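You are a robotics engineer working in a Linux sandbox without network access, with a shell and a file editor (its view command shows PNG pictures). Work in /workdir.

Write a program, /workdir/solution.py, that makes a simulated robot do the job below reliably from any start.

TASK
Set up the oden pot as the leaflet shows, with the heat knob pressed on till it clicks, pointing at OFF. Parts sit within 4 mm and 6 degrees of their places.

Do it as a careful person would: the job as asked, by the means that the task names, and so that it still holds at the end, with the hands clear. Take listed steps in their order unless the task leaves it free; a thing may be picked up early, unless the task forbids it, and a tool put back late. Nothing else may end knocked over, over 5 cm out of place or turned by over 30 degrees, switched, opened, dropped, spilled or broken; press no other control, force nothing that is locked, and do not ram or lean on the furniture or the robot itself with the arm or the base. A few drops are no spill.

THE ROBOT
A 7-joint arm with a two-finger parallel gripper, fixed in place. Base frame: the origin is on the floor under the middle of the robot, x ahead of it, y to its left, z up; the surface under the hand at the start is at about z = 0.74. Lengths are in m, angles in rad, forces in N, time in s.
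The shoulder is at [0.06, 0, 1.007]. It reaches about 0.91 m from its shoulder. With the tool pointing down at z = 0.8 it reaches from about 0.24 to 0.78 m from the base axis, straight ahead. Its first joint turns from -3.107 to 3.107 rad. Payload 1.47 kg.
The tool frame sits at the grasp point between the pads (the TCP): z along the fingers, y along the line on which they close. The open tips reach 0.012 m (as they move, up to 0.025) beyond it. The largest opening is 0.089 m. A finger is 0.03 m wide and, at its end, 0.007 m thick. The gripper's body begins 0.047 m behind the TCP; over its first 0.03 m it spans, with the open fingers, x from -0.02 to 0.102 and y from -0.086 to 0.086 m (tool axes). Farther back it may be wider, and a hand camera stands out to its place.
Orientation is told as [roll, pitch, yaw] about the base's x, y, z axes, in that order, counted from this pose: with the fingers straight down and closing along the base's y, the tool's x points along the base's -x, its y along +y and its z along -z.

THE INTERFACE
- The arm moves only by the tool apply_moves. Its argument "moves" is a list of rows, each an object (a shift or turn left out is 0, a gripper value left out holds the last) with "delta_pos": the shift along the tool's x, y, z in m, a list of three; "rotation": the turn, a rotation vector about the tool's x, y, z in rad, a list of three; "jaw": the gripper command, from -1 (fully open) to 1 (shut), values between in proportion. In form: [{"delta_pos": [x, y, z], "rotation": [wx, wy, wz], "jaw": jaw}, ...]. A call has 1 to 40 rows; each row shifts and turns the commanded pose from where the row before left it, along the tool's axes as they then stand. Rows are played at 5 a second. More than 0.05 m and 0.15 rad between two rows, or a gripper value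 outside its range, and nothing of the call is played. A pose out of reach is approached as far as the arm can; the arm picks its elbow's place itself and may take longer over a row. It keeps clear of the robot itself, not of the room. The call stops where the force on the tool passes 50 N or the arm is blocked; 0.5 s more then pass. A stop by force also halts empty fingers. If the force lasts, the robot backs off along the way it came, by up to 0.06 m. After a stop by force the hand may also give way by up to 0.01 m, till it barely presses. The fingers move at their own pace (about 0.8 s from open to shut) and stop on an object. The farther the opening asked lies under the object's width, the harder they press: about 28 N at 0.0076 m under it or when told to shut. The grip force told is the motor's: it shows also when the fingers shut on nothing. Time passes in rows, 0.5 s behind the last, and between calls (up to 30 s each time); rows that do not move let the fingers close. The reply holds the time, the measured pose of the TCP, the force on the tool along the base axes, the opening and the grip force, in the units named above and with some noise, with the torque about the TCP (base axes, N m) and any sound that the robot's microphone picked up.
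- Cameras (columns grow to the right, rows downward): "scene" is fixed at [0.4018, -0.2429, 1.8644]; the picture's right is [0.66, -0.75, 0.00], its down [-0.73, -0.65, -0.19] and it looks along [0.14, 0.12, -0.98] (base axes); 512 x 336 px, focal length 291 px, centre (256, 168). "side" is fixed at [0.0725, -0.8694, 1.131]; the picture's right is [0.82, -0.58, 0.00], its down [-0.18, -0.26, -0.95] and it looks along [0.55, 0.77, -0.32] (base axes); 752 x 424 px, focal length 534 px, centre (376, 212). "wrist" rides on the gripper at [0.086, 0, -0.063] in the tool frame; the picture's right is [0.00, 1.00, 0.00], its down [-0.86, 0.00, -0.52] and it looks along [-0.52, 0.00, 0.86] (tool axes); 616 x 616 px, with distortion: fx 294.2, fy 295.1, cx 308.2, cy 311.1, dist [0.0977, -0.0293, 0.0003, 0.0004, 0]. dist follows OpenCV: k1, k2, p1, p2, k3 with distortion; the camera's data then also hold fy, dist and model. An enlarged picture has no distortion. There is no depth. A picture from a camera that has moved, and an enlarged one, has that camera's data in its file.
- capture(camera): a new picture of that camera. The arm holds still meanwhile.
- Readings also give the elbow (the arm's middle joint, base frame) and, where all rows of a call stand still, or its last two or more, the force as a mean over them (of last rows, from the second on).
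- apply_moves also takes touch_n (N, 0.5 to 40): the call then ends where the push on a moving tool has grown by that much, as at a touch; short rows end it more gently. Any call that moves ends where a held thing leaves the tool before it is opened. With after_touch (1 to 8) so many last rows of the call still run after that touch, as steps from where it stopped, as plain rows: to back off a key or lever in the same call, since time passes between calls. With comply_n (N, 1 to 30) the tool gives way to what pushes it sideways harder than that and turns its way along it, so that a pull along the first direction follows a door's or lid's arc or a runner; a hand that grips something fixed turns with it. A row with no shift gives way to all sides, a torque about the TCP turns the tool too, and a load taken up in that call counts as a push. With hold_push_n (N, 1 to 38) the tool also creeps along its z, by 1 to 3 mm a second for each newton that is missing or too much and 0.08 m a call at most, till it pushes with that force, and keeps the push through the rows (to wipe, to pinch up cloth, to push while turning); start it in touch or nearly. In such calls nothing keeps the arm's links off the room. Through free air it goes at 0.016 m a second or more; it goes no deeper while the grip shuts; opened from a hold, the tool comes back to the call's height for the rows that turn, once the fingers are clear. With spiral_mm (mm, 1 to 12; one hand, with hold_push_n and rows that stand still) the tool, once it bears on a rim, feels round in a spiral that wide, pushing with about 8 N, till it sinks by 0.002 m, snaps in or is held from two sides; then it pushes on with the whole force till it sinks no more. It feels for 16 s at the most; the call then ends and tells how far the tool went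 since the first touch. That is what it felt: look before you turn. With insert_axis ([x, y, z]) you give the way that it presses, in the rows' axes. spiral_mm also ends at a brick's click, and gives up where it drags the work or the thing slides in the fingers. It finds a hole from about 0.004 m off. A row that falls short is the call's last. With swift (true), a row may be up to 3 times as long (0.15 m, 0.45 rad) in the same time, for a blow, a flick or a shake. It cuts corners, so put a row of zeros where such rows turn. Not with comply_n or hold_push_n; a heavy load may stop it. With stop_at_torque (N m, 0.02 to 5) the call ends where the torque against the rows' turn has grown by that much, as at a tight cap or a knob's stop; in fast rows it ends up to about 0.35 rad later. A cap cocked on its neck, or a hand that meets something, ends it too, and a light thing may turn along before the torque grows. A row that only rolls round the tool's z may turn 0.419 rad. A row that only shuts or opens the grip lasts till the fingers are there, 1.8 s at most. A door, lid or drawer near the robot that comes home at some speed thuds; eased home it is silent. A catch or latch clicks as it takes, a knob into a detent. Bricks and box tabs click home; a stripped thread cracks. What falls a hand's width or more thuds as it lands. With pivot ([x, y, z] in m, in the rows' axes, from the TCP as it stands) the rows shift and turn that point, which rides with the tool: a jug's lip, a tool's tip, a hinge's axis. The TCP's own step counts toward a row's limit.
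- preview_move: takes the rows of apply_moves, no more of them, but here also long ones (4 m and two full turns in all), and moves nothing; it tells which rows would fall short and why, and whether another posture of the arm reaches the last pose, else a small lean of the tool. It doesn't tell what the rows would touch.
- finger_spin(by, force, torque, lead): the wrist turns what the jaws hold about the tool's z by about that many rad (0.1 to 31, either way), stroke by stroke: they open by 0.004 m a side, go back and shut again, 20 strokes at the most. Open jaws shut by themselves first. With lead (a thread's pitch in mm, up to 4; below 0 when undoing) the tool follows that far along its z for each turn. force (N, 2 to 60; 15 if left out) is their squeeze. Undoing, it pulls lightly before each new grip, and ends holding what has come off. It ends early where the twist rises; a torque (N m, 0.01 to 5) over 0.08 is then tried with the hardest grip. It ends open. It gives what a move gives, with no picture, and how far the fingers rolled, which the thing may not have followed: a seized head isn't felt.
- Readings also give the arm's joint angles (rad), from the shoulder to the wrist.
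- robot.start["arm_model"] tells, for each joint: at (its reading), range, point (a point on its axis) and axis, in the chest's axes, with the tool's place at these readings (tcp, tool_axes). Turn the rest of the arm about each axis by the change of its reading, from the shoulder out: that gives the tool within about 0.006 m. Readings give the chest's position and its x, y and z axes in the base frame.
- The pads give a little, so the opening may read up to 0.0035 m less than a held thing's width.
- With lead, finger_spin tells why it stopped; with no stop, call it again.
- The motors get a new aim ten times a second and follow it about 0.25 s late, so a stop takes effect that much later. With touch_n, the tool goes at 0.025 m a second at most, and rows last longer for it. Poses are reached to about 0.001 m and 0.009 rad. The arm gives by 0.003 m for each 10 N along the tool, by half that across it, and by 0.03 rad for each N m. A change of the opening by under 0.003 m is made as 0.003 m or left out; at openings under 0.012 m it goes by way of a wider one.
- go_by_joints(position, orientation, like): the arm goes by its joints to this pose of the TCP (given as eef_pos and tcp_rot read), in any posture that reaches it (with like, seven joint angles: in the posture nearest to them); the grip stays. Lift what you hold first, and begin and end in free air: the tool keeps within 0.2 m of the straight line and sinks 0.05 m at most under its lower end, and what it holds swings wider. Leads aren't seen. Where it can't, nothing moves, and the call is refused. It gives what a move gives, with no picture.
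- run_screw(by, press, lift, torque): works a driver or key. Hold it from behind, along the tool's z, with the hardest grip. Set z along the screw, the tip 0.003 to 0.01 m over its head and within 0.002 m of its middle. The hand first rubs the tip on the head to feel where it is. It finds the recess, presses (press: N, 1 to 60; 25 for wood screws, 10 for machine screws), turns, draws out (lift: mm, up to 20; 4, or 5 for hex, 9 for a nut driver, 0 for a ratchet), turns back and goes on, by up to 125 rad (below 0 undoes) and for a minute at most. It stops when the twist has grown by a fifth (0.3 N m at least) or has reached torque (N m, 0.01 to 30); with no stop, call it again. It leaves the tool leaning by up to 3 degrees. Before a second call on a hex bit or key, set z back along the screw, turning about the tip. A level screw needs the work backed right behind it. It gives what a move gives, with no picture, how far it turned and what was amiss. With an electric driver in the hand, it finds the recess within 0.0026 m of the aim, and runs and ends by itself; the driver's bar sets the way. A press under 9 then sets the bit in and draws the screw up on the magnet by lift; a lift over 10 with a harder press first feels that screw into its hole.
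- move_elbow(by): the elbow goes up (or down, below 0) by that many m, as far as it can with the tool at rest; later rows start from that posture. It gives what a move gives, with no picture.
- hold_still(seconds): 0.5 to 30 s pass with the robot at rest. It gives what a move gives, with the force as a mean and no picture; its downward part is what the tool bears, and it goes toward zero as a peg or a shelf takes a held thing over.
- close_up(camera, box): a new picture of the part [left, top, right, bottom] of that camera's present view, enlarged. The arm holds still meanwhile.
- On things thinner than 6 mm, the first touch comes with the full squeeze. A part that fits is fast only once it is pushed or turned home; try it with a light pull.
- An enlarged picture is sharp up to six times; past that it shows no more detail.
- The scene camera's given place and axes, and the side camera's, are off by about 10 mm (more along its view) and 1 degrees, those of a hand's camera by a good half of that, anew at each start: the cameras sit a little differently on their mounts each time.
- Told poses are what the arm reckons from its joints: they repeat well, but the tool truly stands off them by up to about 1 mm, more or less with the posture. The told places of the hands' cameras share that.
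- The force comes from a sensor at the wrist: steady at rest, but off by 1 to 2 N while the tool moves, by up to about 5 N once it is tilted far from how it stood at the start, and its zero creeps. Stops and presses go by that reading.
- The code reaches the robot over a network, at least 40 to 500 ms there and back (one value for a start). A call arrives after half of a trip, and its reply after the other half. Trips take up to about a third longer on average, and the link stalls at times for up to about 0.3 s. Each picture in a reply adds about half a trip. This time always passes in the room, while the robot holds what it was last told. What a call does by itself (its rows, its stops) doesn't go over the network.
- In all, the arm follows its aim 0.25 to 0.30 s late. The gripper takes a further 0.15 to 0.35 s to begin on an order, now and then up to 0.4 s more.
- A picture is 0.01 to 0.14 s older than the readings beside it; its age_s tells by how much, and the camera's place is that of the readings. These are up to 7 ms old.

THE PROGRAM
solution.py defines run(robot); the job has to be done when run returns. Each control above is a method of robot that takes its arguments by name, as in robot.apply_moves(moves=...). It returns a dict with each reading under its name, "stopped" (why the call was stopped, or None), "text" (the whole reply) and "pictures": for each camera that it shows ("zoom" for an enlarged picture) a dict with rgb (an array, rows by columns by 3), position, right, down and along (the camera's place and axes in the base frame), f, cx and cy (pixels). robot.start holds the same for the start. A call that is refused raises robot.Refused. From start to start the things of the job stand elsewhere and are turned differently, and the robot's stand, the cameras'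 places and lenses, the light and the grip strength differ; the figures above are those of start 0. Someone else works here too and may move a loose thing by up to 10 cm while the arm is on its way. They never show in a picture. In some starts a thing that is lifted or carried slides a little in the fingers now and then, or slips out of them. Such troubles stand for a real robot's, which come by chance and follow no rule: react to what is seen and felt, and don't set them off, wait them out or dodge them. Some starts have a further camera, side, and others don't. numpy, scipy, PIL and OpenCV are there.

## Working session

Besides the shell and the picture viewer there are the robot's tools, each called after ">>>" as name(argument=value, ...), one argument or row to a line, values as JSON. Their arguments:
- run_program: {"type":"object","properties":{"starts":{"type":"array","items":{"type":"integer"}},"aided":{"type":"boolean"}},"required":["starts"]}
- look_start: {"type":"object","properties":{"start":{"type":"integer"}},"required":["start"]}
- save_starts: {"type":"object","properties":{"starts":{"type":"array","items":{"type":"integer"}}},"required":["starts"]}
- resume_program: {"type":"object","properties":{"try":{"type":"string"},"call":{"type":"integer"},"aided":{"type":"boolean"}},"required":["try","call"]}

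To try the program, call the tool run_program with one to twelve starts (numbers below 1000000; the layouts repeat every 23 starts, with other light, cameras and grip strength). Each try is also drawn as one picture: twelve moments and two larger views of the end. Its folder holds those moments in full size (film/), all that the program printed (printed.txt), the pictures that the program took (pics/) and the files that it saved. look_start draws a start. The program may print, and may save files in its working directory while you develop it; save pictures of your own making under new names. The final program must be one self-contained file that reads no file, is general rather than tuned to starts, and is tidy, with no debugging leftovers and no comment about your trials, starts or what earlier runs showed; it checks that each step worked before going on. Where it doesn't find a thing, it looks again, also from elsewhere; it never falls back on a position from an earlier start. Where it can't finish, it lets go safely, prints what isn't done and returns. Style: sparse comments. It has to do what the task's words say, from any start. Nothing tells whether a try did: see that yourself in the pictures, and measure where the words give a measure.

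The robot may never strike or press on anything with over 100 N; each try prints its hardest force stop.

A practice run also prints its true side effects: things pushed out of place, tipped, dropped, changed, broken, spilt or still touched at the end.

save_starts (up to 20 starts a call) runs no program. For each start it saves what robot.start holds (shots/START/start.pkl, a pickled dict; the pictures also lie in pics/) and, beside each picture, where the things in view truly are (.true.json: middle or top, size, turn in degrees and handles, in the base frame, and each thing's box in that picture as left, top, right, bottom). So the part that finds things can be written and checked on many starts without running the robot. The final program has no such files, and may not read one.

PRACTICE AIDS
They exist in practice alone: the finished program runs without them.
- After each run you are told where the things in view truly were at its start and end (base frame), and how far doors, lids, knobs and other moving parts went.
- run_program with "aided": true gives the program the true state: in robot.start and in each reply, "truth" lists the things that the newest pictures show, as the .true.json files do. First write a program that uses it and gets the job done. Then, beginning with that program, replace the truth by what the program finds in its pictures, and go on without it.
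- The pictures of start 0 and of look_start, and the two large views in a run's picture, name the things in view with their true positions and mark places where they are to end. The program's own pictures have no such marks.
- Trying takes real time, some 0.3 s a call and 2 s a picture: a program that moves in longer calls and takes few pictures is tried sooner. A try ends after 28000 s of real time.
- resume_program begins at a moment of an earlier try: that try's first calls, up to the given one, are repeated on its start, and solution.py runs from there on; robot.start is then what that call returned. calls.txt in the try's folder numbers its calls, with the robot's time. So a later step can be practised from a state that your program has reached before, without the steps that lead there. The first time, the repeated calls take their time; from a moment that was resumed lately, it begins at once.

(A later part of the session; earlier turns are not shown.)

```bash
cd /workdir/dev; cat src/g_job.py
```

```text
# ---------------------------------------------------------------- the scene

SEARCH_ORDER = (HEATER, LEAFLET, PAN, PIERCED, PLAIN, STAND, LONG, SHORT, BASKET, WARMER, MUSTARD, KNOB)
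THREE_SIDES = ((-1.5, 0.5, 0.0), (0.0, 0.2, 0.7), (1.5, 0.5, 0.0))  # heading, slant and lean


class Scene:
    """Knows where the things are, and moves the hand among them to look."""

    def __init__(self, robot):
        self.robot, self.arm, self.mount = robot, Arm(robot), np.zeros(6)
        self.heater, self.leaflet, self.stand = Thing(HEATER), Thing(LEAFLET), Thing(STAND)
        self.parts = [Thing(kind) for kind in (KNOB, PAN, LONG, SHORT, SHORT, BASKET, PIERCED, PLAIN, WARMER, MUSTARD)]
        self.knob, self.pan, *self.dividers, self.basket, self.pierced, self.plain, self.warmer, self.mustard = self.parts
        self.things = [self.heater, self.leaflet, self.stand] + self.parts
        self.held, self.grasp, self.span, self.fallen, self.fences = None, None, 0.0, False, []
        self.shade, self.outline, self.spots = None, None, None

    def around(self, *left_out):
        return [thing for thing in self.things if thing.pose is not None and thing not in left_out]

    def relief(self, margin):
        """The heights to keep clear of; while a thing is missing, it may stand anywhere."""
        missing = [thing.kind.height for thing in self.parts if thing.pose is None]
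        return Relief(self.around(self.held) + self.fences, margin, TABLE + max(missing, default=0))

    # ---- moving

    def hand_points(self):
        points = [PALM] + [solid.skin(0.012) for solid in finger_solids(self.arm.width)]
        return np.vstack(points + ([apply(self.grasp.hold, self.held.kind.skin)] if self.held else []))

    def expect(self, stopped):
        """Makes sure that a move ran through, and that the hand still holds what it held."""
        if self.held:
            self.held.pose = self.arm.pose @ self.grasp.hold
            if self.arm.width < 0.4 * self.grasp.grip.width * MM or 'left the tool' in (self.arm.reply['stopped'] or ''):
                back = (self.grasp.tool - self.arm.pose)[:2, 3]
                self.held.pose = shifted(self.held.pose, *(unit(back) * min(np.linalg.norm(back), 0.05)))
                self.held.lose()
                self.held, self.fallen = None, True
                raise Trouble('it slipped out of the fingers')
            if abs(self.arm.width - self.span) > 0.003:
                self.grasp, self.span = self.grasp._replace(sag=self.held.kind.height), self.arm.width
                raise Trouble('it has shifted in the fingers')
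        if stopped:
            raise Trouble(stopped)

    def travel(self, goal):
        """Goes to a pose, with a second try if a joint comes to its end on the way."""
        if abs(self.arm.joints[2]) > (1.3 if self.held else 0.9):
            self.unwind()
        if self.cross(goal):
            self.unwind()
            self.expect(self.cross(goal))

    def unwind(self):
        """Brings the elbow back up, with the hand high over the table."""
        high = from_polar([0.5, to_polar(self.arm.aim)[1] / 2, TABLE + 0.42, 0, 0, 0])
        self.cross(high)
        note('unwind %s' % self.arm.joints, self.heater, None)
        if self.arm.pose[2, 3] < TABLE + 0.25 or not self.arm.jump(high):
            raise Trouble('the arm could not unwind')
        self.expect(None)

    def cross(self, goal):
        """Rises, crosses over everything near the robot, and comes down on the goal. Tells if it fell short."""
        arm, relief, points = self.arm, self.relief(0.025), self.hand_points()
        start, end = to_polar(arm.aim), to_polar(goal)
        height, clearance = min(start[2], end[2]), 0.03 + self.grasp.sag if self.held else 0.018
        for _ in range(6):
            first, last = [state if state[2] >= height else to_polar(arm.within_reach(from_polar(np.r_[state[:2], height, state[3:]])))
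                           for state in (start, end)]
            middle = [first, last]
            if abs(first[1] - last[1]) > 0.25 or abs(first[5] - last[5]) > 0.6:
                middle[1:1] = [np.r_[0.6, state[1:3], state[3:5] / 2, state[5]] for state in (first, last) if state[0] > 0.63]
            gaps = [relief.gap(apply(T, points)) for T in [from_polar(first)] + spread(middle, 0.03)]
            for joints in [arm.solve(from_polar(state)) for state in middle]:
                gaps += [] if joints is None else [relief.gap(arm.link_points(joints))]
            if min(gaps) > clearance:
                break
            height += min(clearance + 0.003 - min(gaps), 0.1)
        pace = 0.032 if self.held else 0.046
        stopped = arm.play(spread([start] + middle, pace))
        if not stopped:
            self.expect(None)
            stopped = arm.play(spread([last, end], pace), touch_n=10) or arm.settle(goal)
        self.expect(None if stopped == FELL_SHORT else stopped)
        return stopped

    def viewpoint(self, point, distance, heading, slant=0.3, lean=0.0, side=0.0):
        """A free tool pose that has a point in view: slant is the line of sight's angle to the fingers."""
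        relief, points = self.relief(0.025), self.hand_points()
        azimuth = to_polar(frame(point, DOWN))[1]
        options = product((0, 0.05, 0.1, 0.16, 0.24), (0, 0.1, -0.1, 0.2, -0.2, 0.3, 0.45, 0.6, 0.75, 0.9), (1, 0.5, 0), (0, 0.25))
        options = sorted(options, key=lambda o: 8 * o[0] + abs(o[1] - lean) + abs(heading) * (1 - o[2]) + 2 * o[3])
        for more, outward, share, ahead in options:
            sight = unit(np.array([-np.tan(slant - ahead), np.tan(side), 1]))
            R = from_polar([0, azimuth, 0, 0, -outward, share * np.clip(heading, -2.3, 2.3)])[:3, :3]
            T = frame(point - R @ (CAMERA[:3, 3] + (distance + more) * sight), R)
            if 0.23 < to_polar(T)[0] < 0.7 + 0.08 * outward and relief.gap(apply(T, points)) > 0.025:
                joints = self.arm.solve(T)
                if joints is not None and 0.85 < joints[3] < 2.7 and joints[5] > 0.25:
                    return T
        raise Trouble('there is no place to look from')

    # ---- looking

    def capture(self):
        return View(self.robot.capture(camera='wrist')['pictures']['wrist'], self.mount, self.arm.pose, self.arm.width)

    def enlarge(self, view, thing):
        pixels = view.project(apply(thing.pose, thing.kind.skin))
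        low, high = pixels.min(0).clip(0, view.size), pixels.max(0).clip(0, view.size)
        half = np.clip((high - low).max() / 2 + 15, 60, view.size.min() / 2)
        middle = ((low + high) / 2).clip(half, view.size - half)
        reply = self.robot.close_up(camera='wrist', box=[int(v) for v in np.r_[middle - half, middle + half]])
        return View(reply['pictures']['zoom'], self.mount, view.tool, view.width)

    def look_at(self, thing, heading, slant=0.3, lean=0.0):
        """A wide and an enlarged view of a thing."""
        kind = thing.kind
        point = apply(thing.pose, [0, 0, kind.height * 0.8])
        self.travel(self.viewpoint(point, max(0.17, 2.1 * kind.radius), heading, slant, lean))
        view = self.capture()
        return [view, self.enlarge(view, thing)]

    def sweep(self, number):
        """Pictures of the whole table, from other places for each number."""
        views = []
        radius, height, lean, azimuths = ((0.5, 0.44, 0.45, (0.6, -0.1, -0.8)), (0.6, 0.38, 0.6, (-0.9, -0.45, 0.1, 0.5)),
                                          (0.4, 0.36, 0.3, (0.8, 0.25, -0.4, -1.0)))[number % 3]
        for azimuth in azimuths:
            T = from_polar([radius, azimuth, TABLE + height, 0, -lean, 0])
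            if self.shade is not None or views or not self.arm.jump(T):
                self.travel(T)
            views.append(self.capture())
        return views

    def map_table(self, views):
        """Finds the table's colour and outline."""
        self.shade = table_shade(views)
        x, y = np.meshgrid(np.arange(0.1, 1.2, 0.012), np.arange(-0.95, 0.95, 0.012))
        spots = np.c_[x.ravel(), y.ravel(), np.full(x.size, TABLE)]
        bare = np.any([view.clues(self.shade).besides([]).bare(spots) for view in views], axis=0)
        bare = cv2.morphologyEx(bare.reshape(x.shape).astype(np.uint8), cv2.MORPH_OPEN, np.ones((5, 5))).ravel() > 0
        if bare.sum() < 500:
            raise Trouble('the table is not in sight')
        self.outline = cv2.convexHull(spots[bare, :2].astype(np.float32))
        self.spots = np.array([spot for spot in spots if self.inset(spot) > 0 and np.hypot(*spot[:2]) < 1.05])
        corners = cv2.boxPoints(cv2.minAreaRect(self.outline))
        for a, b in zip(corners, np.roll(corners, -1, 0)):
            out = (a + b) / 2 - corners.mean(0)
            if abs(out[1]) > abs(out[0]):
                self.fences.append(Thing(FENCE, upright(*(a + b) / 2, TABLE, np.arctan2(out[1], out[0]))))

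    def inset(self, spot):
        return cv2.pointPolygonTest(self.outline, (float(spot[0]), float(spot[1])), True)

    def find(self, kind, views, others, step=0.008):
        """Seeks a thing that stands on the table, or a divider in the stand."""
        if kind in (LONG, SHORT):
            if self.stand.pose is None:
                return NOTHING
            steps = [[x, y * MM, 0.01, roll, 0, 0] for x in np.arange(-0.04, 0.041, 0.004) for _, y in SLOTS for roll in (-0.07, 0, 0.07)]
            return match(kind, self.stand.pose @ nudges(np.array(steps)), views, others, self.shade, SLOTTED, step=0.003)
        yaws = np.arange(-0.9, 0.9, 0.06) if kind is LEAFLET else None
        return match(kind, uprights(kind, self.spots, yaws), views, others, self.shade, step=step)

    def find_fallen(self, thing, views):
        """Seeks a thing in any pose, mostly near where it was last."""
        kind, others = thing.kind, self.around()
        near = (thing.last @ kind.middle)[:2, 3] + RANDOM.normal(size=(160000, 2)) * RANDOM.choice([0.03, 0.07, 0.14], (160000, 1))
        far = RANDOM.choice(self.spots, 60000)[:, :2] + RANDOM.uniform(-0.006, 0.006, (60000, 2))
        poses = tumbled(kind, np.vstack([near, far]), yaw_of(thing.last), Relief(others, 0.002))
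        return match(kind, poses, views, others, self.shade, FREE, count=60)

    def find_rack(self, views):
        """Seeks the stand with all three dividers in it."""
        found = self.find(RACK, views, self.around(self.stand))
        note('find rack', self.stand, found)
        if found.score > 1 and found.quality > 0.5:
            self.stand.pose, self.stand.sure = found.pose, True
            for part, (_, y) in zip(self.dividers, SLOTS):
                part.pose, part.sure = found.pose @ frame((0, y * MM, 0.01), turn([-0.07, 0, 0])), True

    def recognise(self, views):
        """Seeks all that is missing, the large things first."""
        for thing in sorted(self.things, key=lambda thing: SEARCH_ORDER.index(thing.kind)):
            if thing is self.stand and all(part.pose is None for part in self.dividers):
                self.find_rack(views)
            if thing.pose is None:
                found = self.find(thing.kind, views, self.around())
                note('find', thing, found)
                if thing in self.parts and thing.last is not None:
                    fallen = self.find_fallen(thing, views)
                    note('find fallen', thing, fallen)
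                    if (fallen.score > 0.9 or fallen.quality > 0.72) and fallen.merit() > found.merit() + 0.3:
                        found = fallen
                if found.score > 0.45 and found.quality > 0.3:
                    thing.pose, thing.sure = found.pose, found.score > 1.3

    def survey(self):
        views = self.sweep(0)
        self.map_table(views)
        for number in range(1, 5):
            found = self.find(HEATER, views[-4:], [], step=0.015)
            if found.score > 0:
                self.heater.pose = found.pose
                self.leaflet.pose = self.find(LEAFLET, views[-4:], [], step=0.015).pose
                if self.calibrate():
                    break
            views = self.sweep(number)
        else:
            raise Trouble('the heater was not found')
        self.leaflet.lose()
        for number in (1, 2, None):
            self.recognise(views)
            if number is None or len(self.around()) == len(self.things):
                break
            views = self.sweep(number)

    def calibrate(self):
        """Looks at the heater from all round, to learn how the camera sits on the hand."""
        wide, enlarged, middle = [], [], apply(self.heater.pose, [0, 0, 0.06])
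        for heading, distance, slant, side in ((-2.0, 0.3, 0.3, 0), (-1.0, 0.4, 0.1, 0.45), (0, 0.25, 0.55, 0),
                                               (0, 0.42, 0.3, -0.5), (1.0, 0.4, 0.0, 0), (2.0, 0.3, 0.3, 0)):
            self.travel(self.viewpoint(middle, distance, heading, slant, side=side))
            wide.append(self.capture())
            enlarged.append(self.enlarge(wide[-1], self.heater))
        found = fit_mount(self.heater.pose, wide, enlarged, self.shade)
        note('mount %s' % (self.mount / MM), self.heater, found)
        if found.quality < 0.7:
            self.mount[:] = 0
            return False
        self.heater.pose = found.pose
        return True

    def square_heading(self, thing):
        """The heading nearest to outward from which a thing's long side lies across the picture."""
        return wrap(yaw_of(thing.pose) + PI / 2 - to_polar(upright(*thing.pose[:3, 3]) @ frame(R=DOWN))[1], PI)

    def refit(self, thing, views):
        """Takes up a small shift of a standing thing; tells the share of its edges that were seen."""
        pose, quality = polish(thing.kind, thing.pose, views, self.around(thing), LEVEL * [0.1, 0.1, 1, 1, 1, 0.03])
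        note('refit', thing, Match(0, quality, pose))
        if quality > 0.4:
            thing.pose = pose
        return quality

    def move_pot(self, pose):
        """Takes a new pose for the heater, and the parts in it along."""
        change = pose @ inverse(self.heater.pose)
        for thing in [self.heater] + [part for part in self.parts if part.placed]:
            thing.pose = straight(change @ thing.pose)

    def follow_pot(self, views):
        """Measures the heater anew, and the part that guides the next ones; tells whether they were where they had been."""
        pose, guide = self.heater.pose, self.pierced if self.pierced.placed else self.pan
        pose, quality = fit(HEATER, pose, views, self.around(self.heater), (pose, LEVEL * [0.15, 0.15, 1, 1, 1, 0.05]))
        note('pot', self.heater, Match(0, quality, pose))
        if quality > 0.4:
            self.move_pot(pose)
        return max(quality, self.refit(guide, views) if guide.placed else 0) > 0.4

    def find_pot(self):
        """Looks for the heater where it is not as expected."""
        pot = [self.heater] + [part for part in self.parts if part.placed]
        for side in THREE_SIDES:
< truncated lines 272-526 >
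                return push
        return pushes[0] if pushes else None

    def push(self, thing, push):
        """Slides a thing along with the shut fingertips."""
        arm = self.arm
        note('push %s from %s %s' % (push.shift, to_polar(push.first), push.drag), thing, None)
        thing.past_pushes.append(push)
        arm.set_opening(0)
        self.travel(arm.within_reach(shifted(push.first, z=0.06)))
        arm.line(shifted(push.first, z=0.02))
        arm.line(shifted(push.first, z=-0.004), pace=0.004, touch_n=4)
        if arm.pose[2, 3] < push.first[2, 3] + (0.012 if push.drag else 0.004):
            arm.settle(shifted(arm.aim, z=0.0003))
            arm.line(shifted(arm.aim, *(push.last - push.first)[:3, 3]), pace=0.005, **{'hold_push_n': 4} if push.drag else {'touch_n': 10})
            arm.aim = frame(arm.pose[:3, 3], arm.aim[:3, :3])
            thing.pose = shifted(thing.pose, *(push.shift + (arm.aim - push.last)[:3, 3] * [1, 1, 0]))
            arm.line(shifted(arm.aim, *0.005 * (UP if push.drag else -unit(push.shift))))
        thing.failed_holds.clear()
        self.withdraw()

    def confirm(self, thing, grasp):
        """A last look before the fingers go down. Gives the tool pose for the thing as it now stands."""
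        views, others, kind = [self.capture()], self.around(thing), thing.kind
        freedom = (upright(*grasp.tool[:3, 3]), np.array([0.0015, 0.0015, 0.0003, 0.003, 0.003, 0.02]))
        pose, quality = fit(kind, thing.pose, views, others, freedom)
        note('confirm', thing, Match(0, quality, pose))
        if quality < 0.72 and tilt_of(pose) < 0.01:
            rival = match(kind, scatter(kind, thing.pose, 0.104, 0.008), views, others, self.shade, count=12)
            note('rival', thing, rival)
            if rival.quality > quality + 0.1 and np.linalg.norm(rival.pose[:3, 3] - pose[:3, 3]) > 0.002:
                thing.pose = rival.pose
                raise Trouble('it has been moved')
        if quality < 0.3:
            raise Trouble('it is no longer there')
        tool, thing.pose = pose @ inverse(thing.pose) @ grasp.tool, pose
        return frame(tool[:3, 3], about_z(wrap(yaw_of(tool @ inverse(grasp.tool))) * bool(kind.period)) @ grasp.tool[:3, :3])

    def take(self, thing, grasp):
        """Closes the fingers on a thing."""
        arm, grip, tool, way = self.arm, grasp.grip, grasp.tool, way_out(grasp.tool)
        arm.set_opening(grip.opening * MM)
        top = apply(thing.pose, thing.kind.skin)[:, 2].max()
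        tips = apply(tool, np.vstack([solid.corners for solid in finger_solids(arm.width)]))[:, 2].min()
        above = arm.within_reach(shifted(tool, *(way * (top - tips + 0.025 if way is UP else 0.05))))
        try:
            self.travel(above)
        except Trouble:
            thing.failed_holds.append(grasp.hold)
            raise
        if tilt_of(thing.pose) < 0.2:
            tool = self.confirm(thing, grasp)
            above = shifted(above, *(tool - grasp.tool)[:3, 3])
            arm.line(above)
        blocked = arm.line(shifted(tool, *(0.002 * way)), pace=0.01, touch_n=5)
        if not blocked and grip.side % PI:
            # A flat plate is taken with the fingertips just over what it lies on.
            arm.line(shifted(tool, z=-0.006), pace=0.004, touch_n=5)
            tool = frame(arm.pose[:3, 3] + UP * (tip_reach(grip.width * MM) - tip_reach(arm.width) + 0.0005), tool[:3, :3])
        if not blocked:
            arm.settle(tool)
            if abs(arm.set_opening(0) - grip.width * MM) < max(0.002, 0.1 * grip.width * MM):
                self.held, self.grasp, self.span = thing, grasp, arm.width
                return
        thing.failed_holds.append(grasp.hold)
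        arm.set_opening(grip.opening * MM)
        arm.line(above, pace=0.015)
        raise Trouble('the fingers met something on the way' if blocked else 'the fingers did not close on it as they should')

    def pick(self, thing, grasp):
        self.take(thing, grasp)
        way = way_out(grasp.tool) if abs(grasp.tool[2, 1]) < 0.5 else UP
        self.expect(self.arm.line(shifted(self.arm.aim, *(0.015 * way)), pace=0.006))

    def check_hold(self, view):
        """Measures how the thing lies in the fingers, where the camera can tell."""
        thing, tool = self.held, view.tool
        if thing.kind not in HUNG:
            freedom, before = (tool @ PAD, np.array([0.002, 0.0005, 0.004, 0.004, 0.05, 0.01])), tool @ self.grasp.hold
            fits = [(*fit(thing.kind, shifted(before, z=-drop), [view], [], freedom, before, (0.003, 0.002, 0.0012, 0.0008, 0.0005)), drop)
                    for drop in (0, 0.003, 0.006, 0.01, 0.014)]
            pose, quality, _ = max(fits, key=lambda found: found[1] - 3 * found[2])
            note('hold', thing, Match(0, quality, pose))
            if quality > 0.45:
                thing.pose, self.grasp = pose, self.grasp._replace(hold=inverse(tool) @ pose)

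    def over(self, thing, place):
        """The tool pose that holds a thing just clear above a place."""
        lift = 0.022 + self.grasp.sag - Relief(self.around(thing), 0.01).gap(apply(place, thing.kind.skin))
        return shifted(place @ inverse(self.grasp.hold), z=lift)

    def put(self, thing, place):
        """Sets the held thing in its own place; tells whether it went in."""
        for _ in range(1 if thing in self.dividers else 2):
            self.travel(self.over(thing, place))
            view = self.capture()
            self.check_hold(view)
            if not self.follow_pot([view]):
                self.find_pot()
                self.travel(self.over(thing, self.nearest_place(thing, place)))
            place = self.nearest_place(thing, place)
            self.expect(self.arm.settle(self.over(thing, place)))
            if self.seat(thing, place):
                self.let_go()
                return True
        self.grasp = self.grasp._replace(sag=thing.kind.radius / 2)
        return False

    def put_aside(self, thing, place):
        self.travel(self.over(thing, place))
        self.check_hold(self.capture())
        self.expect(self.arm.settle(self.over(thing, place)))
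        self.lower(place @ inverse(self.grasp.hold), self.arm.feel())
        self.let_go()

    def lower(self, tool, rest, pace=0.008):
        """Lowers the held thing until something bears it.
        Tells how far the tool then is above a pose, and where on its foot the thing is borne."""
        arm, spot = self.arm, np.zeros(3)
        for _ in range(8):
            stopped = arm.line(shifted(tool, z=-0.004), pace=pace, touch_n=3)
            self.expect(None)
            height = arm.pose[2, 3] - tool[2, 3]
            if not stopped or height < 0.0025:
                break
            self.expect(arm.line(shifted(arm.aim, z=-0.0015)))
            force, torque = arm.feel() - rest
            note('lower h %.1f f %s' % (height / MM, force), self.held, None)
            if force[2] > 1.5:
                lever = (np.cross(UP, torque) + (self.held.pose - arm.pose)[2, 3] * force) / force[2]
                spot = apply(inverse(self.held.pose), arm.pose[:3, 3] + lever)
                self.expect(arm.line(shifted(arm.aim, z=0.001)))
                break
        note('lowered h %.1f spot %s' % (height / MM, spot / MM), self.held, None)
        return height, spot

    def seat(self, thing, place):
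        """Lowers the held thing into a place. Where it catches on an edge, it feels for the way in."""
        arm, kind, tool, rest = self.arm, thing.kind, place @ inverse(self.grasp.hold), self.arm.feel()
        slack = 0.021 if kind in HUNG else 0.0035
        rim = {LONG: 0.058, SHORT: 0.058, PIERCED: 0.007, PLAIN: 0.007}.get(kind, np.inf)
        steps, spirals = 0, 0
        while True:
            height, spot = self.lower(tool, rest, 0.0025 if steps else 0.008)
            side = np.sign(spot[0]) * (abs(spot[0]) > 0.45 * kind.skin[:, 0].max())
            if height < slack:
                return True
            if height > rim and side and 0 <= side * steps < 10:
                # One end rests on something; pressing would turn the thing in the fingers.
                steps, tool = steps + side, shifted(tool, *(-0.0012 * side * place[:3, 0]))
                self.expect(arm.line(shifted(arm.aim, z=0.004)) or arm.line(shifted(tool, z=height + 0.004)))
            elif spirals < 3:
                spirals += 1
                wedged = thing in self.dividers and height < rim
                arm.play([arm.aim] * 5, hold_push_n=14 if wedged else 6, spiral_mm=4, insert_axis=(-arm.aim[2, :3]).tolist())
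                note('spiral %s %s' % ((arm.pose[:3, 3] - tool[:3, 3]) / MM, (arm.reply['stopped'] or '')[17:50]), thing, None)
                self.expect(None)
                arm.aim, tool = frame(arm.pose[:3, 3], tool[:3, :3]), shifted(tool, *(arm.pose - tool)[:2, 3])
                self.expect(arm.line(shifted(arm.aim, z=0.001)))
            else:
                return False

    def let_go(self):
        arm = self.arm
        arm.set_opening(max(self.grasp.grip.opening * MM, arm.width))
        self.held = None
        if way_out(arm.aim) is not UP:
            arm.line(shifted(arm.aim, *(0.05 * way_out(arm.aim))), pace=0.012)
        self.withdraw()

    def withdraw(self):
        arm = self.arm
        gap = Relief(self.around(), 0.01).gap(apply(arm.aim, self.hand_points()))
        arm.line(arm.within_reach(shifted(arm.aim, z=max(0.0, 0.012 - gap))), pace=0.015)

    def true_up(self, thing):
        """Takes a part again where it sits, and moves it by what it is still off. Tells whether it is in its place."""
        for _ in range(3):
            place, twist = self.nearest_place(thing, thing.pose), -yaw_of(self.misfit(thing))
            shift = (place - thing.pose)[:2, 3] * (thing is not self.knob)
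            if np.hypot(np.linalg.norm(shift), twist * max(thing.kind.radius / 2, 0.03)) < 0.0013:
                break
            grasp = self.planner(thing).transfer(thing, lambda _: [place])[0]
            if grasp is None:
                break
            note('true up %s %.1f' % (shift / MM, np.degrees(twist)), thing, None)
            self.take(thing, grasp)
            axis = frame(thing.pose[:3, 3])
            goal = shifted(axis, *shift) @ frame(R=about_z(twist)) @ inverse(axis) @ self.arm.aim
            self.arm.line(goal, pace=0.001, **{'stop_at_torque': 0.3} if thing is self.knob else {})
            self.expect(None)
            self.let_go()
            if not self.sits(thing):
                return False
        return True

    def free_hand(self):
        """Sets down what the hand holds, and lifts the hand clear."""
        try:
            if self.held:
                for place in self.free_places(self.held, self.planner(self.held))(self.grasp):
                    self.put_aside(self.held, place)
        except Trouble as trouble:
            print(f'setting down: {trouble}')
        try:
            if self.held:
                self.lower(shifted(self.arm.aim, z=TABLE - self.arm.aim[2, 3]), self.arm.feel())
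                self.let_go()
            self.withdraw()
        except Trouble as trouble:
            print(f'letting go: {trouble}')

    # ---- the knob

    def press_knob(self):
        """Presses the knob home with the shut fingertips, until it clicks."""
        arm = self.arm
        top = apply(self.place_of(self.knob), [0, 0, 0.0195])
        arm.set_opening(0)
        T = frame(top + [0, 0, tip_reach(0)], from_polar(to_polar(arm.aim) * [1, 1, 1, 0, 0, 1])[:3, :3])
        self.travel(shifted(T, z=0.02))
        rest, push = arm.feel()[0], np.zeros(3)
        arm.line(shifted(T, z=-0.004), pace=0.005, touch_n=4)
        while not self.clicked() and push[2] < 46 and arm.aim[2, 3] > T[2, 3] - 0.025:
            step = np.r_[np.clip(push[:2] * 1e-4, -0.002, 0.002), -np.clip((47 - push[2]) * 2.5e-4, 0.0007, 0.004)]
            if arm.play([shifted(arm.aim, *step)] * 3):
                break
            push = np.array(arm.reply['force']) - rest
            note('press %s %s' % (push, (arm.pose[:3, 3] - T[:3, 3]) / MM), self.knob, None)
        arm.line(shifted(T, z=0.03), pace=0.008)

    def clicked(self):
        return any(word in sound for sound in self.arm.sounds for word in ('snap', 'click'))

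    def fasten_knob(self):
        for _ in range(2):
            if self.true_up(self.knob) and abs(yaw_of(self.misfit(self.knob))) < 0.06 and not self.clicked():
                self.press_knob()
                if not self.sits(self.knob):
                    return False
        return self.clicked() and abs(yaw_of(self.misfit(self.knob))) < 0.07

    # ---- the steps

    def advance(self, thing):
        """Brings a part one step nearer to its place; tells whether it is there."""
        self.study(thing)
        if not self.in_place(thing):
            if self.fallen:
                # What fell may have struck the parts that were already in.
                self.fallen = False
                self.inspect()
                if thing is not self.pending()[0]:
                    return False
            grasp, place, final = self.plan(thing)
            push = self.plan_push(thing) if grasp is None or len(thing.failed_holds) > 2 else None
            if push:
                self.push(thing, push)
                return False
            if grasp is None:
                thing.lose()
                thing.tries, thing.cramped = thing.tries + 4, True
                raise Trouble('the hand cannot get at it')
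            note('%s %s %s -> %s' % ('final' if final else 'fetch', np.array(grasp.grip, float), to_polar(grasp.tool), to_polar(place @ inverse(grasp.hold))), thing, None)
            self.pick(thing, grasp)
            self.arm.sounds.clear()
            if not final:
                self.put_aside(thing, place)
                return False
            if not self.put(thing, place):
                raise Trouble('it does not go in')
            if not self.sits(thing):
                return False
        return self.fasten_knob() if thing is self.knob else thing.kind in (LONG, SHORT, MUSTARD) or self.true_up(thing)

    def set_up(self):
        self.survey()
        while self.pending():
            thing = self.pending()[0]
            thing.tries += 1
            if thing.tries > 20:
                raise Stuck(f'the {thing.kind.name} would not go into its place')
            try:
                thing.placed = self.advance(thing)
            except Trouble as trouble:
                note(f'TROUBLE {trouble}', thing, None)
                self.free_hand()

    def pending(self):
        return [part for part in self.parts if not part.placed]


def run(robot):
    job = Job(robot)
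    try:
        job.set_up()
    except (Trouble, Stuck, robot.Refused) as reason:
        job.free_hand()
        print(f'not done ({reason}):', ', '.join(part.kind.name for part in job.pending()))
    job.capture()
```

```bash
cd /workdir/dev; sed -n 268,530p src/g_job.py
```

```text
    def find_pot(self):
        """Looks for the heater where it is not as expected."""
        pot = [self.heater] + [part for part in self.parts if part.placed]
        for side in THREE_SIDES:
            views = self.look_at(self.heater, *side)
            if self.follow_pot(views):
                return
            found = match(joined(pot), scatter(HEATER, self.heater.pose, 0.108, 0.012), views[:1], self.around(*pot), self.shade, step=0.012)
            note('find pot', self.heater, found)
            if found.quality > 0.55:
                return self.move_pot(found.pose)
        raise Trouble('the heater was not found again')

    def in_slot(self, thing, views):
        """The poses that a divider can have in its slot of the stand."""
        before = self.stand.pose
        found = match(STAND, scatter(STAND, before, 0.024), views, self.around(self.stand), self.shade, step=0.004, count=8)
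        note('stand', self.stand, found)
        if found.quality > 0.45:
            self.stand.pose = min(variants(STAND, found.pose), key=lambda T: abs(wrap(yaw_of(T) - yaw_of(before))))
        x, y, _ = (inverse(before) @ thing.pose)[:3, 3]
        slot = min((slot * MM for _, slot in SLOTS), key=lambda slot: abs(slot - y))
        return self.stand.pose @ nudges(np.array([[x + more * MM, slot + 0.007 * roll, 0.01, roll, 0, 0]
                                                  for more in range(-32, 33, 2) for roll in np.linspace(-0.14, 0.14, 9)]))

    def measure(self, thing):
        """Finds the exact pose of a thing that is about where it was expected. Gives the views, if it is there."""
        kind, pose, others = thing.kind, thing.pose, self.around(thing)
        standing = tilt_of(pose) < 0.08 and abs(pose[2, 3] - TABLE) < 0.005
        slotted = (kind in (LONG, SHORT) and tilt_of(pose) < 0.2 and abs(pose[2, 3] - TABLE - 0.01) < 0.003
                   and self.stand.pose is not None and np.linalg.norm((pose - self.stand.pose)[:2, 3]) < 0.07)
        if standing or slotted:
            heading = self.square_heading(thing) if kind in (LONG, SHORT, PAN) else 0
            views = self.look_at(thing, heading) + (self.look_at(thing, heading, 0.1, 0.6) if kind in (LONG, SHORT) else [])
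            poses = scatter(kind, upright(*pose[:2, 3], TABLE, yaw_of(pose)), 0.012) if standing else self.in_slot(thing, views)
            found = match(kind, poses, views, others, self.shade, LEVEL if standing else SLOTTED, step=0.004, count=12)
            note('measure', thing, found)
            if found.quality > 0.45 and found.score + 2 * found.quality > 2.1:
                thing.pose, thing.sure = found.pose, True
                return views
        views = [view for side in THREE_SIDES for view in self.look_at(thing, *side)]
        shakes = nudges(RANDOM.normal(size=(600, 6)) * [0.005, 0.005, 0.005, 0.1, 0.05, 2 if kind is KNOB else 0.05])
        found = match(kind, pose @ kind.middle @ shakes @ inverse(kind.middle), views[1::2], others, self.shade, FREE, 0.004, 12)
        note('measure free', thing, found)
        if found.quality > 0.4 and found.score + 2 * found.quality > 2.2:
            thing.pose, thing.sure = found.pose, True
            return views
        thing.lose()
        return None

    def seek(self, thing, number):
        """Looks for a missing thing: round where it was last, later all over the table."""
        self.arm.set_opening(0.089)
        if number > 1 and thing in self.dividers:
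            # One divider may have been taken for another.
            for other in self.dividers:
                if not other.placed:
                    other.lose()
        if thing.last is None or number % 2:
            views = self.sweep(number)
        else:
            views, point = [], np.r_[(thing.last @ thing.kind.middle)[:2, 3], TABLE + 0.04]
            for heading, slant, lean in THREE_SIDES:
                self.travel(self.viewpoint(point, 0.32 + 0.04 * number, heading + 0.25 * number, 0.8 * slant, lean))
                views.append(self.capture())
        self.doubt(views)
        self.recognise(views)
        if not thing.sure and not all([self.measure(other) for other in self.doubtful(thing) if other.pose is not None]):
            self.recognise(views)

    def in_sight(self, thing, views):
        near = [view for view in views if np.linalg.norm((view.told - thing.pose)[:3, 3]) < 0.55]
        return sum(len(view.shown(thing.kind, thing.pose, self.around(thing))) for view in near) > 0.3 * len(thing.kind.edges)

    def doubt(self, views):
        """Marks the loose things that the pictures do not show where they were."""
        for thing in self.around(self.heater, self.leaflet):
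            kind, pose, others = thing.kind, thing.pose, self.around(thing)
            if not thing.placed and self.in_sight(thing, views):
                if fit(kind, pose, views, others, (pose, FREE / 8), spans=(0.004, 0.002, 0.001))[1] < 0.25:
                    note('doubted', thing, None)
                    thing.sure = False

    def doubtful(self, besides):
        return [thing for thing in [self.stand] + self.parts if not thing.sure and thing is not besides]

    def locate(self, thing, searches=5):
        """Measures a thing, and seeks it if need be. Gives the views, or None if it is not found."""
        for number in range(searches + 1):
            views = thing.pose is not None and self.measure(thing)
            if views:
                return views
            if number < searches:
                self.seek(thing, number)
        return None

    def study(self, thing):
        """Measures a thing, and makes sure of the others. Gives the views."""
        for _ in range(2):
            views = self.locate(thing)
            if not views:
                raise Stuck(f'the {thing.kind.name} was not found')
            self.doubt(views[::2])
            for other in self.doubtful(thing):
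                self.locate(other, 2)
            if thing.pose is not None:
                return views
        raise Trouble('it was lost from sight')


# ---------------------------------------------------------------- the job

PAD = frame((0, 0, 0.012))
HUNG = (PAN, LONG, SHORT, BASKET)  # the camera cannot tell how far these have slid in the fingers


class Job(Scene):
    """Takes the parts and sets them in their places."""

    # ---- places

    def place_of(self, thing):
        heater, kind = self.heater.pose, thing.kind
        if kind in (KNOB, PAN, MUSTARD):
            spot = {KNOB: (119, -45, 71), PAN: (-31, 0, 24), MUSTARD: (119, 42, 70)}[kind]
            return heater @ frame(np.array(spot) * MM)
        if kind is WARMER:
            hole, spot = apply(self.pierced.pose, [-16.3 * MM, 39.3 * MM, 0]), apply(heater, [-103.6 * MM, 39.3 * MM, 0])
            return upright(*(hole[:2] + np.clip((spot - hole)[:2] / 2, -0.0007, 0.0007)), TABLE + 27.5 * MM)
        # The pan has some play. The dividers follow it fully, and the looser parts half way.
        share, middle = 1 if kind in (LONG, SHORT) else 0.5, self.place_of(self.pan)
        pan = middle @ upright(*share * (inverse(middle) @ self.pan.pose)[:2, 3], 0, share * yaw_of(self.misfit(self.pan)))
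        if kind is SHORT:
            return pan @ upright((36.2 if thing is self.dividers[1] else -36.2) * MM, 0, 3.5 * MM, PI / 2)
        spot = {LONG: (0, 0, 3.5), BASKET: (72.3, -39.4, 3.5), PIERCED: (-55.7, 0, 65), PLAIN: (56.1, 0, 65)}[kind]
        return pan @ frame(np.array(spot) * MM)

    def nearest_place(self, thing, pose):
        """The thing's place, turned as near to a pose as it may be."""
        place, period = self.place_of(thing), thing.kind.period
        twist = yaw_of(pose) - yaw_of(place)
        return place @ frame(R=about_z(twist - (wrap(twist, period) if period else 0)))

    def misfit(self, thing):
        return inverse(self.nearest_place(thing, thing.pose)) @ thing.pose

    def in_place(self, thing, slack=0.0035):
        error = self.misfit(thing)
        note('error %s %.1f' % (error[:3, 3] / MM, np.degrees(yaw_of(error))), thing, None)
        return (np.linalg.norm(error[:2, 3]) < slack and abs(error[2, 3]) < 0.003
                and tilt_of(error) < 0.08 and abs(yaw_of(error)) < (0.3 if thing is self.knob else 0.07))

    def inspect(self, newest=None):
        views = self.look_at(self.heater, self.square_heading(self.heater))
        if self.follow_pot(views):
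            self.review(views[1:], newest)
        return views

    def sits(self, thing):
        """Looks at the pot and tells whether the thing is in its place."""
        kind, views = thing.kind, self.inspect(thing)
        place = self.nearest_place(thing, thing.pose)
        views, others = [views[0], self.enlarge(views[0], Thing(kind, place))], self.around(thing)
        level, quality = polish(kind, place, views, others, LEVEL / 4)
        free = fit(kind, level, views, others, (level @ kind.middle, FREE / 4))
        note('check free %.2f' % free[1], thing, Match(0, quality, level))
        if quality > max(0.5 if kind in (LONG, SHORT) else 0.68, free[1] - 0.1):
            thing.pose = level
            if self.in_place(thing):
                return True
        self.follow_pot(self.study(thing)[::2])
        return self.in_place(thing)

    def review(self, views, newest=None):
        """Reopens the step of a part that has been pushed from its place, unless another part keeps it there."""
        for part, cover in ((self.pan, self.dividers[0]), (self.basket, self.plain), (self.pierced, self.warmer),
                            (self.plain, None), (self.warmer, None), (self.mustard, None)):
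            covered = cover is not None and (cover is newest or cover.placed)
            if part.placed and not covered and self.in_sight(part, views):
                latest = newest is None and not any(later.placed for later in self.parts[self.parts.index(part) + 1:])
                part.placed = self.refit(part, views) > 0.3 and self.in_place(part, 0.0024 if latest else 0.0033)
                if not part.placed:
                    note('REOPENED', part, None)

    def perches(self, kind):
        """Poses in which a divider lies across a corner of the pan, with an edge free to be taken by its faces."""
        poses = []
        for x, y, twist, shift, roll, end in product((1, -1), (1, -1), (0, 0.3, -0.3), (15, -15), (1, -1), (0, PI)):
            corner = self.pan.pose @ upright(0.11 * x, 0.08 * y, 0.0715, np.arctan2(y, x))
            middle = corner @ upright(-0.032, shift * MM, 0, PI / 2 + twist + end)
            poses.append(middle @ inverse(kind.middle) @ kind.rolled(roll * PI / 2))
        return poses

    def free_spots(self, thing):
        """Bare spots on the table within easy reach, the nearest first."""
        room = (thing.kind.height / 2 if thing.kind is WARMER else thing.kind.radius) + 0.03
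        relief = Relief(self.around(thing), room)
        spots = [from_polar([radius, azimuth, TABLE, 0, 0, 0])[:3, 3]
                 for radius in np.arange(0.36, 0.66, 0.03) for azimuth in np.arange(-1.2, 1.2, 0.06)]
        spots = [spot for spot in spots if relief.gap(spot[None]) > -0.001 and self.inset(spot) > room]
        return sorted(spots, key=lambda spot: np.linalg.norm(spot - thing.pose[:3, 3]))

    def free_places(self, thing, planner, lying=False):
        """Where a grasp could stand or lay a thing, so that it is easier to take from there."""
        kind, spots = thing.kind, self.free_spots(thing)
        poses = [upright(*spot, yaw) for spot in spots[:15] + spots[15::4] for yaw in np.arange(16) * PI / 8]
        options = np.array(poses + (self.perches(kind) if kind in (LONG, SHORT) else [])).reshape(-1, 4, 4)
        goals, verdicts = variants(kind, self.place_of(thing)), {}

        def easy(number, place):
            if number not in verdicts:
                onward = poses[number // 16 * 16:][:16] if lying else goals
                limit = 2.3 if lying else 4.5 if number >= len(poses) else 1.0
                verdicts[number] = planner.transfer(Thing(kind, place), lambda _: onward, lying, limit)[0]
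            return verdicts[number]

        def places(grasp):
            candidates = options
            if lying:
                # Laid down by a quarter turn about the closing line, with its top along x.
                line = grasp.hold[1, :3] * np.sign(np.cross(grasp.hold[1, :3], UP) @ -grasp.hold[2, :3])
                R = np.array([UP, -line, np.cross(UP, -line)])
                candidates = options @ frame((0, 0, grasp.grip.width * MM / 2), R) @ inverse(kind.middle)
            tools = candidates @ inverse(grasp.hold)
            costs = 4 * np.linalg.norm(tools[:, :3, 3] - grasp.tool[:3, 3], axis=1) - (tools[:, :3, :3] * grasp.tool[:3, :3]).sum((1, 2)) / 4
            for number in np.argsort(costs):
                if verdicts.get(number, True) and planner.strain(tools[number], grasp.grip) is not None and easy(number, candidates[number]):
                    return [candidates[number]]
            return []
        return places

    # ---- handling

    def planner(self, thing, patience=10000):
        return Planner(self.arm, self.around(thing) + self.fences, 0 if thing.cramped else 0.002, patience)

    def plan(self, thing, patience=10000):
        """A grasp, the place that it brings the thing to, and whether that is the thing's own."""
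        planner, kind = self.planner(thing, patience), thing.kind
        if not kind.round or tilt_of(thing.pose) < 0.2:
            goals = variants(kind, self.place_of(thing))
            grasp, place = planner.transfer(thing, lambda _: goals)
            if grasp:
                return grasp, place, True
        grasp, place = planner.transfer(thing, self.free_places(thing, planner), rough=True)
        if grasp is None and tilt_of(thing.pose) > 0.2 and kind in (KNOB, BASKET, WARMER, MUSTARD):
            grasp, place = planner.transfer(thing, self.free_places(thing, planner, lying=True), rough=True)
        return grasp, place, False

    def plan_push(self, thing):
        """A push that brings a thing to where it can be taken, or nearer to there; None if there is no room for one."""
        pose, spots = thing.pose, np.array(self.free_spots(thing)).reshape(-1, 3)
        pushes = self.planner(thing).pushes(thing)
        pushes.sort(key=lambda push: np.linalg.norm(spots - (pose @ thing.kind.middle)[:3, 3] - push.shift, axis=1).min(initial=1)
                    + 0.4 * np.linalg.norm(push.shift))
        for push in pushes[:12]:
            thing.pose = shifted(pose, *push.shift)
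            grasp, thing.pose = self.plan(thing, 2500)[0], pose
            if grasp:
                return push
        return pushes[0] if pushes else None

    def push(self, thing, push):
```

```bash
cd /workdir/dev; cat src/z_aid.py src/zz_run.py; cat chk.py; cat src/x1.py; cat t37.py
```

```text
# ================= dev harness
import pickle, time, traceback
np.set_printoptions(precision=2, suppress=True, linewidth=200)
LOG, TRUTH, TAG, PICS = [], {}, [''], [0]
class Spy:
    def __init__(s, robot):
        s.r, s.start, s.Refused, s.n, s.last = robot, robot.start, robot.Refused, 0, None
    def __getattr__(s, name):
        def call(**k):
            r = getattr(s.r, name)(**k); s.n += 1
            e = {a: b for a, b in r.items() if a not in ('pictures', 'text')}
            e.update(n=s.n, call=name, tag=TAG[0])
            if r.get('heard') or (r.get('stopped') and 'as much as was asked' not in r['stopped']): print('   !!', s.n, name, r.get('heard'), r.get('stopped'))
            if r.get('pictures'):
                cam, p = list(r['pictures'].items())[0]
                e.update(cam=cam, pic={a: b for a, b in p.items() if a != 'rgb'}, arm=s.last)
                if name == 'capture' and 'truth' in r: TRUTH['now'] = r['truth']
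                PICS[0] += 1
            if 'eef_pos' in r: s.last = {a: r[a] for a in ('eef_pos', 'tcp_rot', 'width', 'joint angles')}
            LOG.append(e)
            return r
        return call
def true_poses(kind, truth=None):
    out = []
    for t in truth or TRUTH['now']:
        if t['name'] == kind.name:
            z = t['centre'][2] - t['size'][2] / 2
            foot = .01 * (kind in (LONG, SHORT))
            if abs(z - TABLE - foot) < .002: z = TABLE + foot
            out.append((upright(*t['centre'][:2], z, np.radians(t['yaw'])), t))
    return out
def note(what, thing, found):
    txt = '%d/%d %s: %s' % (len(LOG), PICS[0] - 1, thing.kind.name, what)
    if found is not None and found.pose is not None:
        T = found.pose; txt += ' s%.2f q%.2f' % found[:2]
        if thing.pose is not None: txt += ' moved %s' % ((T[:3, 3] - thing.pose[:3, 3]) / MM).round(1)
        seen = [t for e in LOG[-12:] if e['call'] == 'capture' for t in e.get('truth', [])] if what.startswith('find') else TRUTH.get('now', [])
        c = true_poses(thing.kind, seen) if seen else []
        if c:
            p, t = min(c, key=lambda c: np.linalg.norm(c[0][:3, 3] - T[:3, 3])); d = (apply(T, [0, 0, thing.kind.height / 2]) - t['centre']) / MM
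            dy = np.degrees(wrap(yaw_of(T) - yaw_of(p), thing.kind.period or 1e-6))
            txt += ' err %s y%.1f t%.0f/%d%s' % (d.round(1), dy, np.degrees(tilt_of(T)), t['tilt'], ' <<<' * int(thing.kind is not LEAFLET and (np.abs(d).max() > (8 if what == 'find' else 3) or abs(dy) > 4)))
    if LOG: LOG[-1].setdefault('notes', []).append((what, thing.kind.name, thing.pose, found and tuple(found)))
    print(txt)
_run = globals().get("_run", run)
def _cap(self, _c=Scene.capture):
    v = _c(self); LOG[-1].update(world=[(t.kind.name, t.pose) for t in self.things], mount=self.mount.copy(), shade=self.shade)
    if self.held: LOG[-1]['hold'] = self.grasp.hold
    return v
Scene.capture = _cap
def run(robot):
    import contextlib, io
    t0 = time.time(); c0 = time.process_time(); out = io.StringIO()
    with contextlib.redirect_stdout(out):
        try: _run(Spy(robot))
        except Exception: print('CRASH', traceback.format_exc()[-1200:])
    text = out.getvalue(); pickle.dump(LOG, open('log.pkl', 'wb')); open('dev.txt', 'w').write(text)
    import resource
    print('real %.0f cpu %.0f calls %d MB %d' % (time.time() - t0, time.process_time() - c0, len(LOG), resource.getrusage(resource.RUSAGE_SELF).ru_maxrss / 1000), *[l[:60] for l in text.split('\n') if any(k in l for k in ('CRASH', 'TROUBLE', 'not done', 'REOPENED')) and 'forced' not in l][:8], sep='; ')
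import pickle,glob,sys,re,numpy as np
GOAL={'heat knob':[(119,-45,821,360)],'inner pan':[(-31,0,799,180)],'long divider':[(-31,0,796,180)],'short divider':[(5.2,0,796,-180),(-67.2,0,796,-180)],
 'tofu basket':[(41.3,-39.4,796,180)],'pierced lid':[(-87.3,0,847,360)],'plain lid':[(25.3,0,847,180)],'sake warmer':[(-103.6,39.3,830,0)],'mustard pot':[(119,42,837,0)]}
def verdict(T):
    H=[t for t in T if t['name']=='oden heater'][0]; a=np.radians(H['yaw']); R=np.array([[np.cos(a),np.sin(a)],[-np.sin(a),np.cos(a)]]); out=[]; worst=(0,''); wy=(0,''); n=0
    for t in T:
        if t['name'] in GOAL:
            n+=1; xy=R@(np.array(t['centre'][:2])-H['centre'][:2])*1000
            g=min(GOAL[t['name']],key=lambda g:np.hypot(*(xy-g[:2]))); d=np.hypot(*(xy-g[:2])); dz=t['centre'][2]*1000-g[2]
            p=abs(g[3]); dy=0 if not p else (t['yaw']-H['yaw']-90*(g[3]<0)+p/2)%p-p/2
            worst=max(worst,(round(float(d),1),t['name'])); wy=max(wy,(abs(dy),t['name']))
            if d>4 or abs(dz)>1.5 or abs(dy)>5 or t.get('tilt',0)>4: out.append('%s d%.0f z%.0f y%.0f t%d'%(t['name'],d,dz,dy,t.get('tilt',0)))
    return ('OK' if not out and n==10 else 'FAIL(%d) %s'%(n,out))+' worst %s %s'%(worst,wy)
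if __name__=='__main__':
  for d in sorted(sum([glob.glob('/workdir/runs/%s*'%a) for a in sys.argv[1:]],[])):
    L=pickle.load(open(d+'/log.pkl','rb')); txt=open(d+'/dev.txt').read()
    print(d.split('/')[-1],verdict(L[-1]['truth']) if 'truth' in L[-1] else '', 'snap' if any('snap' in str(e.get('heard')) for e in L) else 'NOSNAP', 'maxF %.0f'%max(np.linalg.norm(e['force']) for e in L if 'force' in e))
    for l in txt.split('\n'):
        if any(k in l for k in ('!!','TROUBLE','<<<','gone','spiral','fetch','true up','doubted','push ','CRASH','REOP','not done','find pot','fallen','measure free')) and 'snap' not in l and not ('find s' in l and 'q0.[6-9]' in l): print('    ',re.sub(' +',' ',l)[:150])

def drop_on_way(job, goal, row):
    arm = job.arm
    def play(poses, **k):
        batch = [arm.aim] + list(poses[:row + 3]); rows = []
        for i, (a, b) in enumerate(zip(batch, batch[1:])):
            s = inverse(a) @ b; rows.append({'delta_pos': s[:3, 3].tolist(), 'rotation': rotvec(s).tolist()})
            if i == min(row, len(batch) - 2): rows[-1]['jaw'] = float(1 - (arm.width + .005) / 0.0445)
        arm.read(arm.robot.apply_moves(moves=rows)); arm.aim = arm.pose
        del arm.play
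        arm.reply['stopped'] = 'left the tool'
        try: job.expect(None)
        except Trouble: raise Trouble('forced drop')
    arm.play = play
    job.cross(goal)

def _put(job, thing, place, _put=Job.put):
    rnd = job.__dict__.setdefault('rnd', np.random.default_rng(int(job.heater.pose[0, 3] * 1e6)))
    if not getattr(thing, 'dropped', 0):
        thing.dropped = 1; k = thing.kind; st = to_polar(job.arm.aim)
        mode = SCRIPT(k, rnd)
        note('forced ' + mode, thing, None)
        if mode == 'way':
            drop_on_way(job, job.over(thing, place), rnd.integers(2, 20))
        elif mode == 'early':
            drop_on_way(job, job.over(thing, place), rnd.integers(0, 4))
        elif mode == 'tilt':
            spot = job.free_spots(thing)[rnd.integers(0, 6)]; p = to_polar(frame(spot, DOWN))
            lean = -1.25 if k.sides else -.4
            T = from_polar([max(p[0], .58), p[1], TABLE + .09 + .06 * (k is WARMER), 0, lean, 0])
            job.travel(T); drop_on_way(job, shifted(job.arm.aim, z=.002), 0)
        elif mode == 'flat':
            spot = job.free_spots(thing)[rnd.integers(0, 3)]; p = to_polar(frame(spot, DOWN))
            job.travel(from_polar([p[0], p[1], TABLE + .11, .6 * rnd.choice([-1, 1]), 0, rnd.uniform(-.5, .5)])); drop_on_way(job, shifted(job.arm.aim, z=.002), 0)
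    return _put(job, thing, place)
Job.put = _put
def SCRIPT(k, rnd):
    return 'way' if rnd.random() < .7 else 'none'
import pickle,glob,sys,os,numpy as np
from chk import GOAL
np.set_printoptions(precision=1,suppress=True,linewidth=200)
E={}
for d in sorted(sum([glob.glob('/workdir/runs/%s*'%a) for a in sys.argv[1:]],[])):
    if not os.path.exists(d+'/log.pkl'): continue
    L=pickle.load(open(d+'/log.pkl','rb'))
    if 'truth' not in L[-1]: continue
    T=L[-1]['truth']; H=[t for t in T if t['name']=='oden heater']
    if not H or L[-1]['world'][0][1] is None: continue
    H=H[0]; W=L[-1]['world'][0][1]; a=np.arctan2(W[1,0],W[0,0]); R=np.array([[np.cos(a),np.sin(a)],[-np.sin(a),np.cos(a)]])
    for t in T:
        if t['name'] in GOAL:
            xy=R@(np.array(t['centre'][:2])-H['centre'][:2])*1000; g=min(GOAL[t['name']],key=lambda g:np.hypot(*(xy-g[:2]))); e=xy-g[:2]
            if np.hypot(*e)<8: E.setdefault(t['name'],[]).append(np.r_[e,R.T@e])
for k,v in E.items():
    v=np.array(v); r=np.hypot(v[:,0],v[:,1]); print('%-14s n%d heater-frame mean'%(k,len(v)),v[:,:2].mean(0),'sd',v[:,:2].std(0),'base mean',v[:,2:].mean(0),'top',np.sort(r)[-4:])
```

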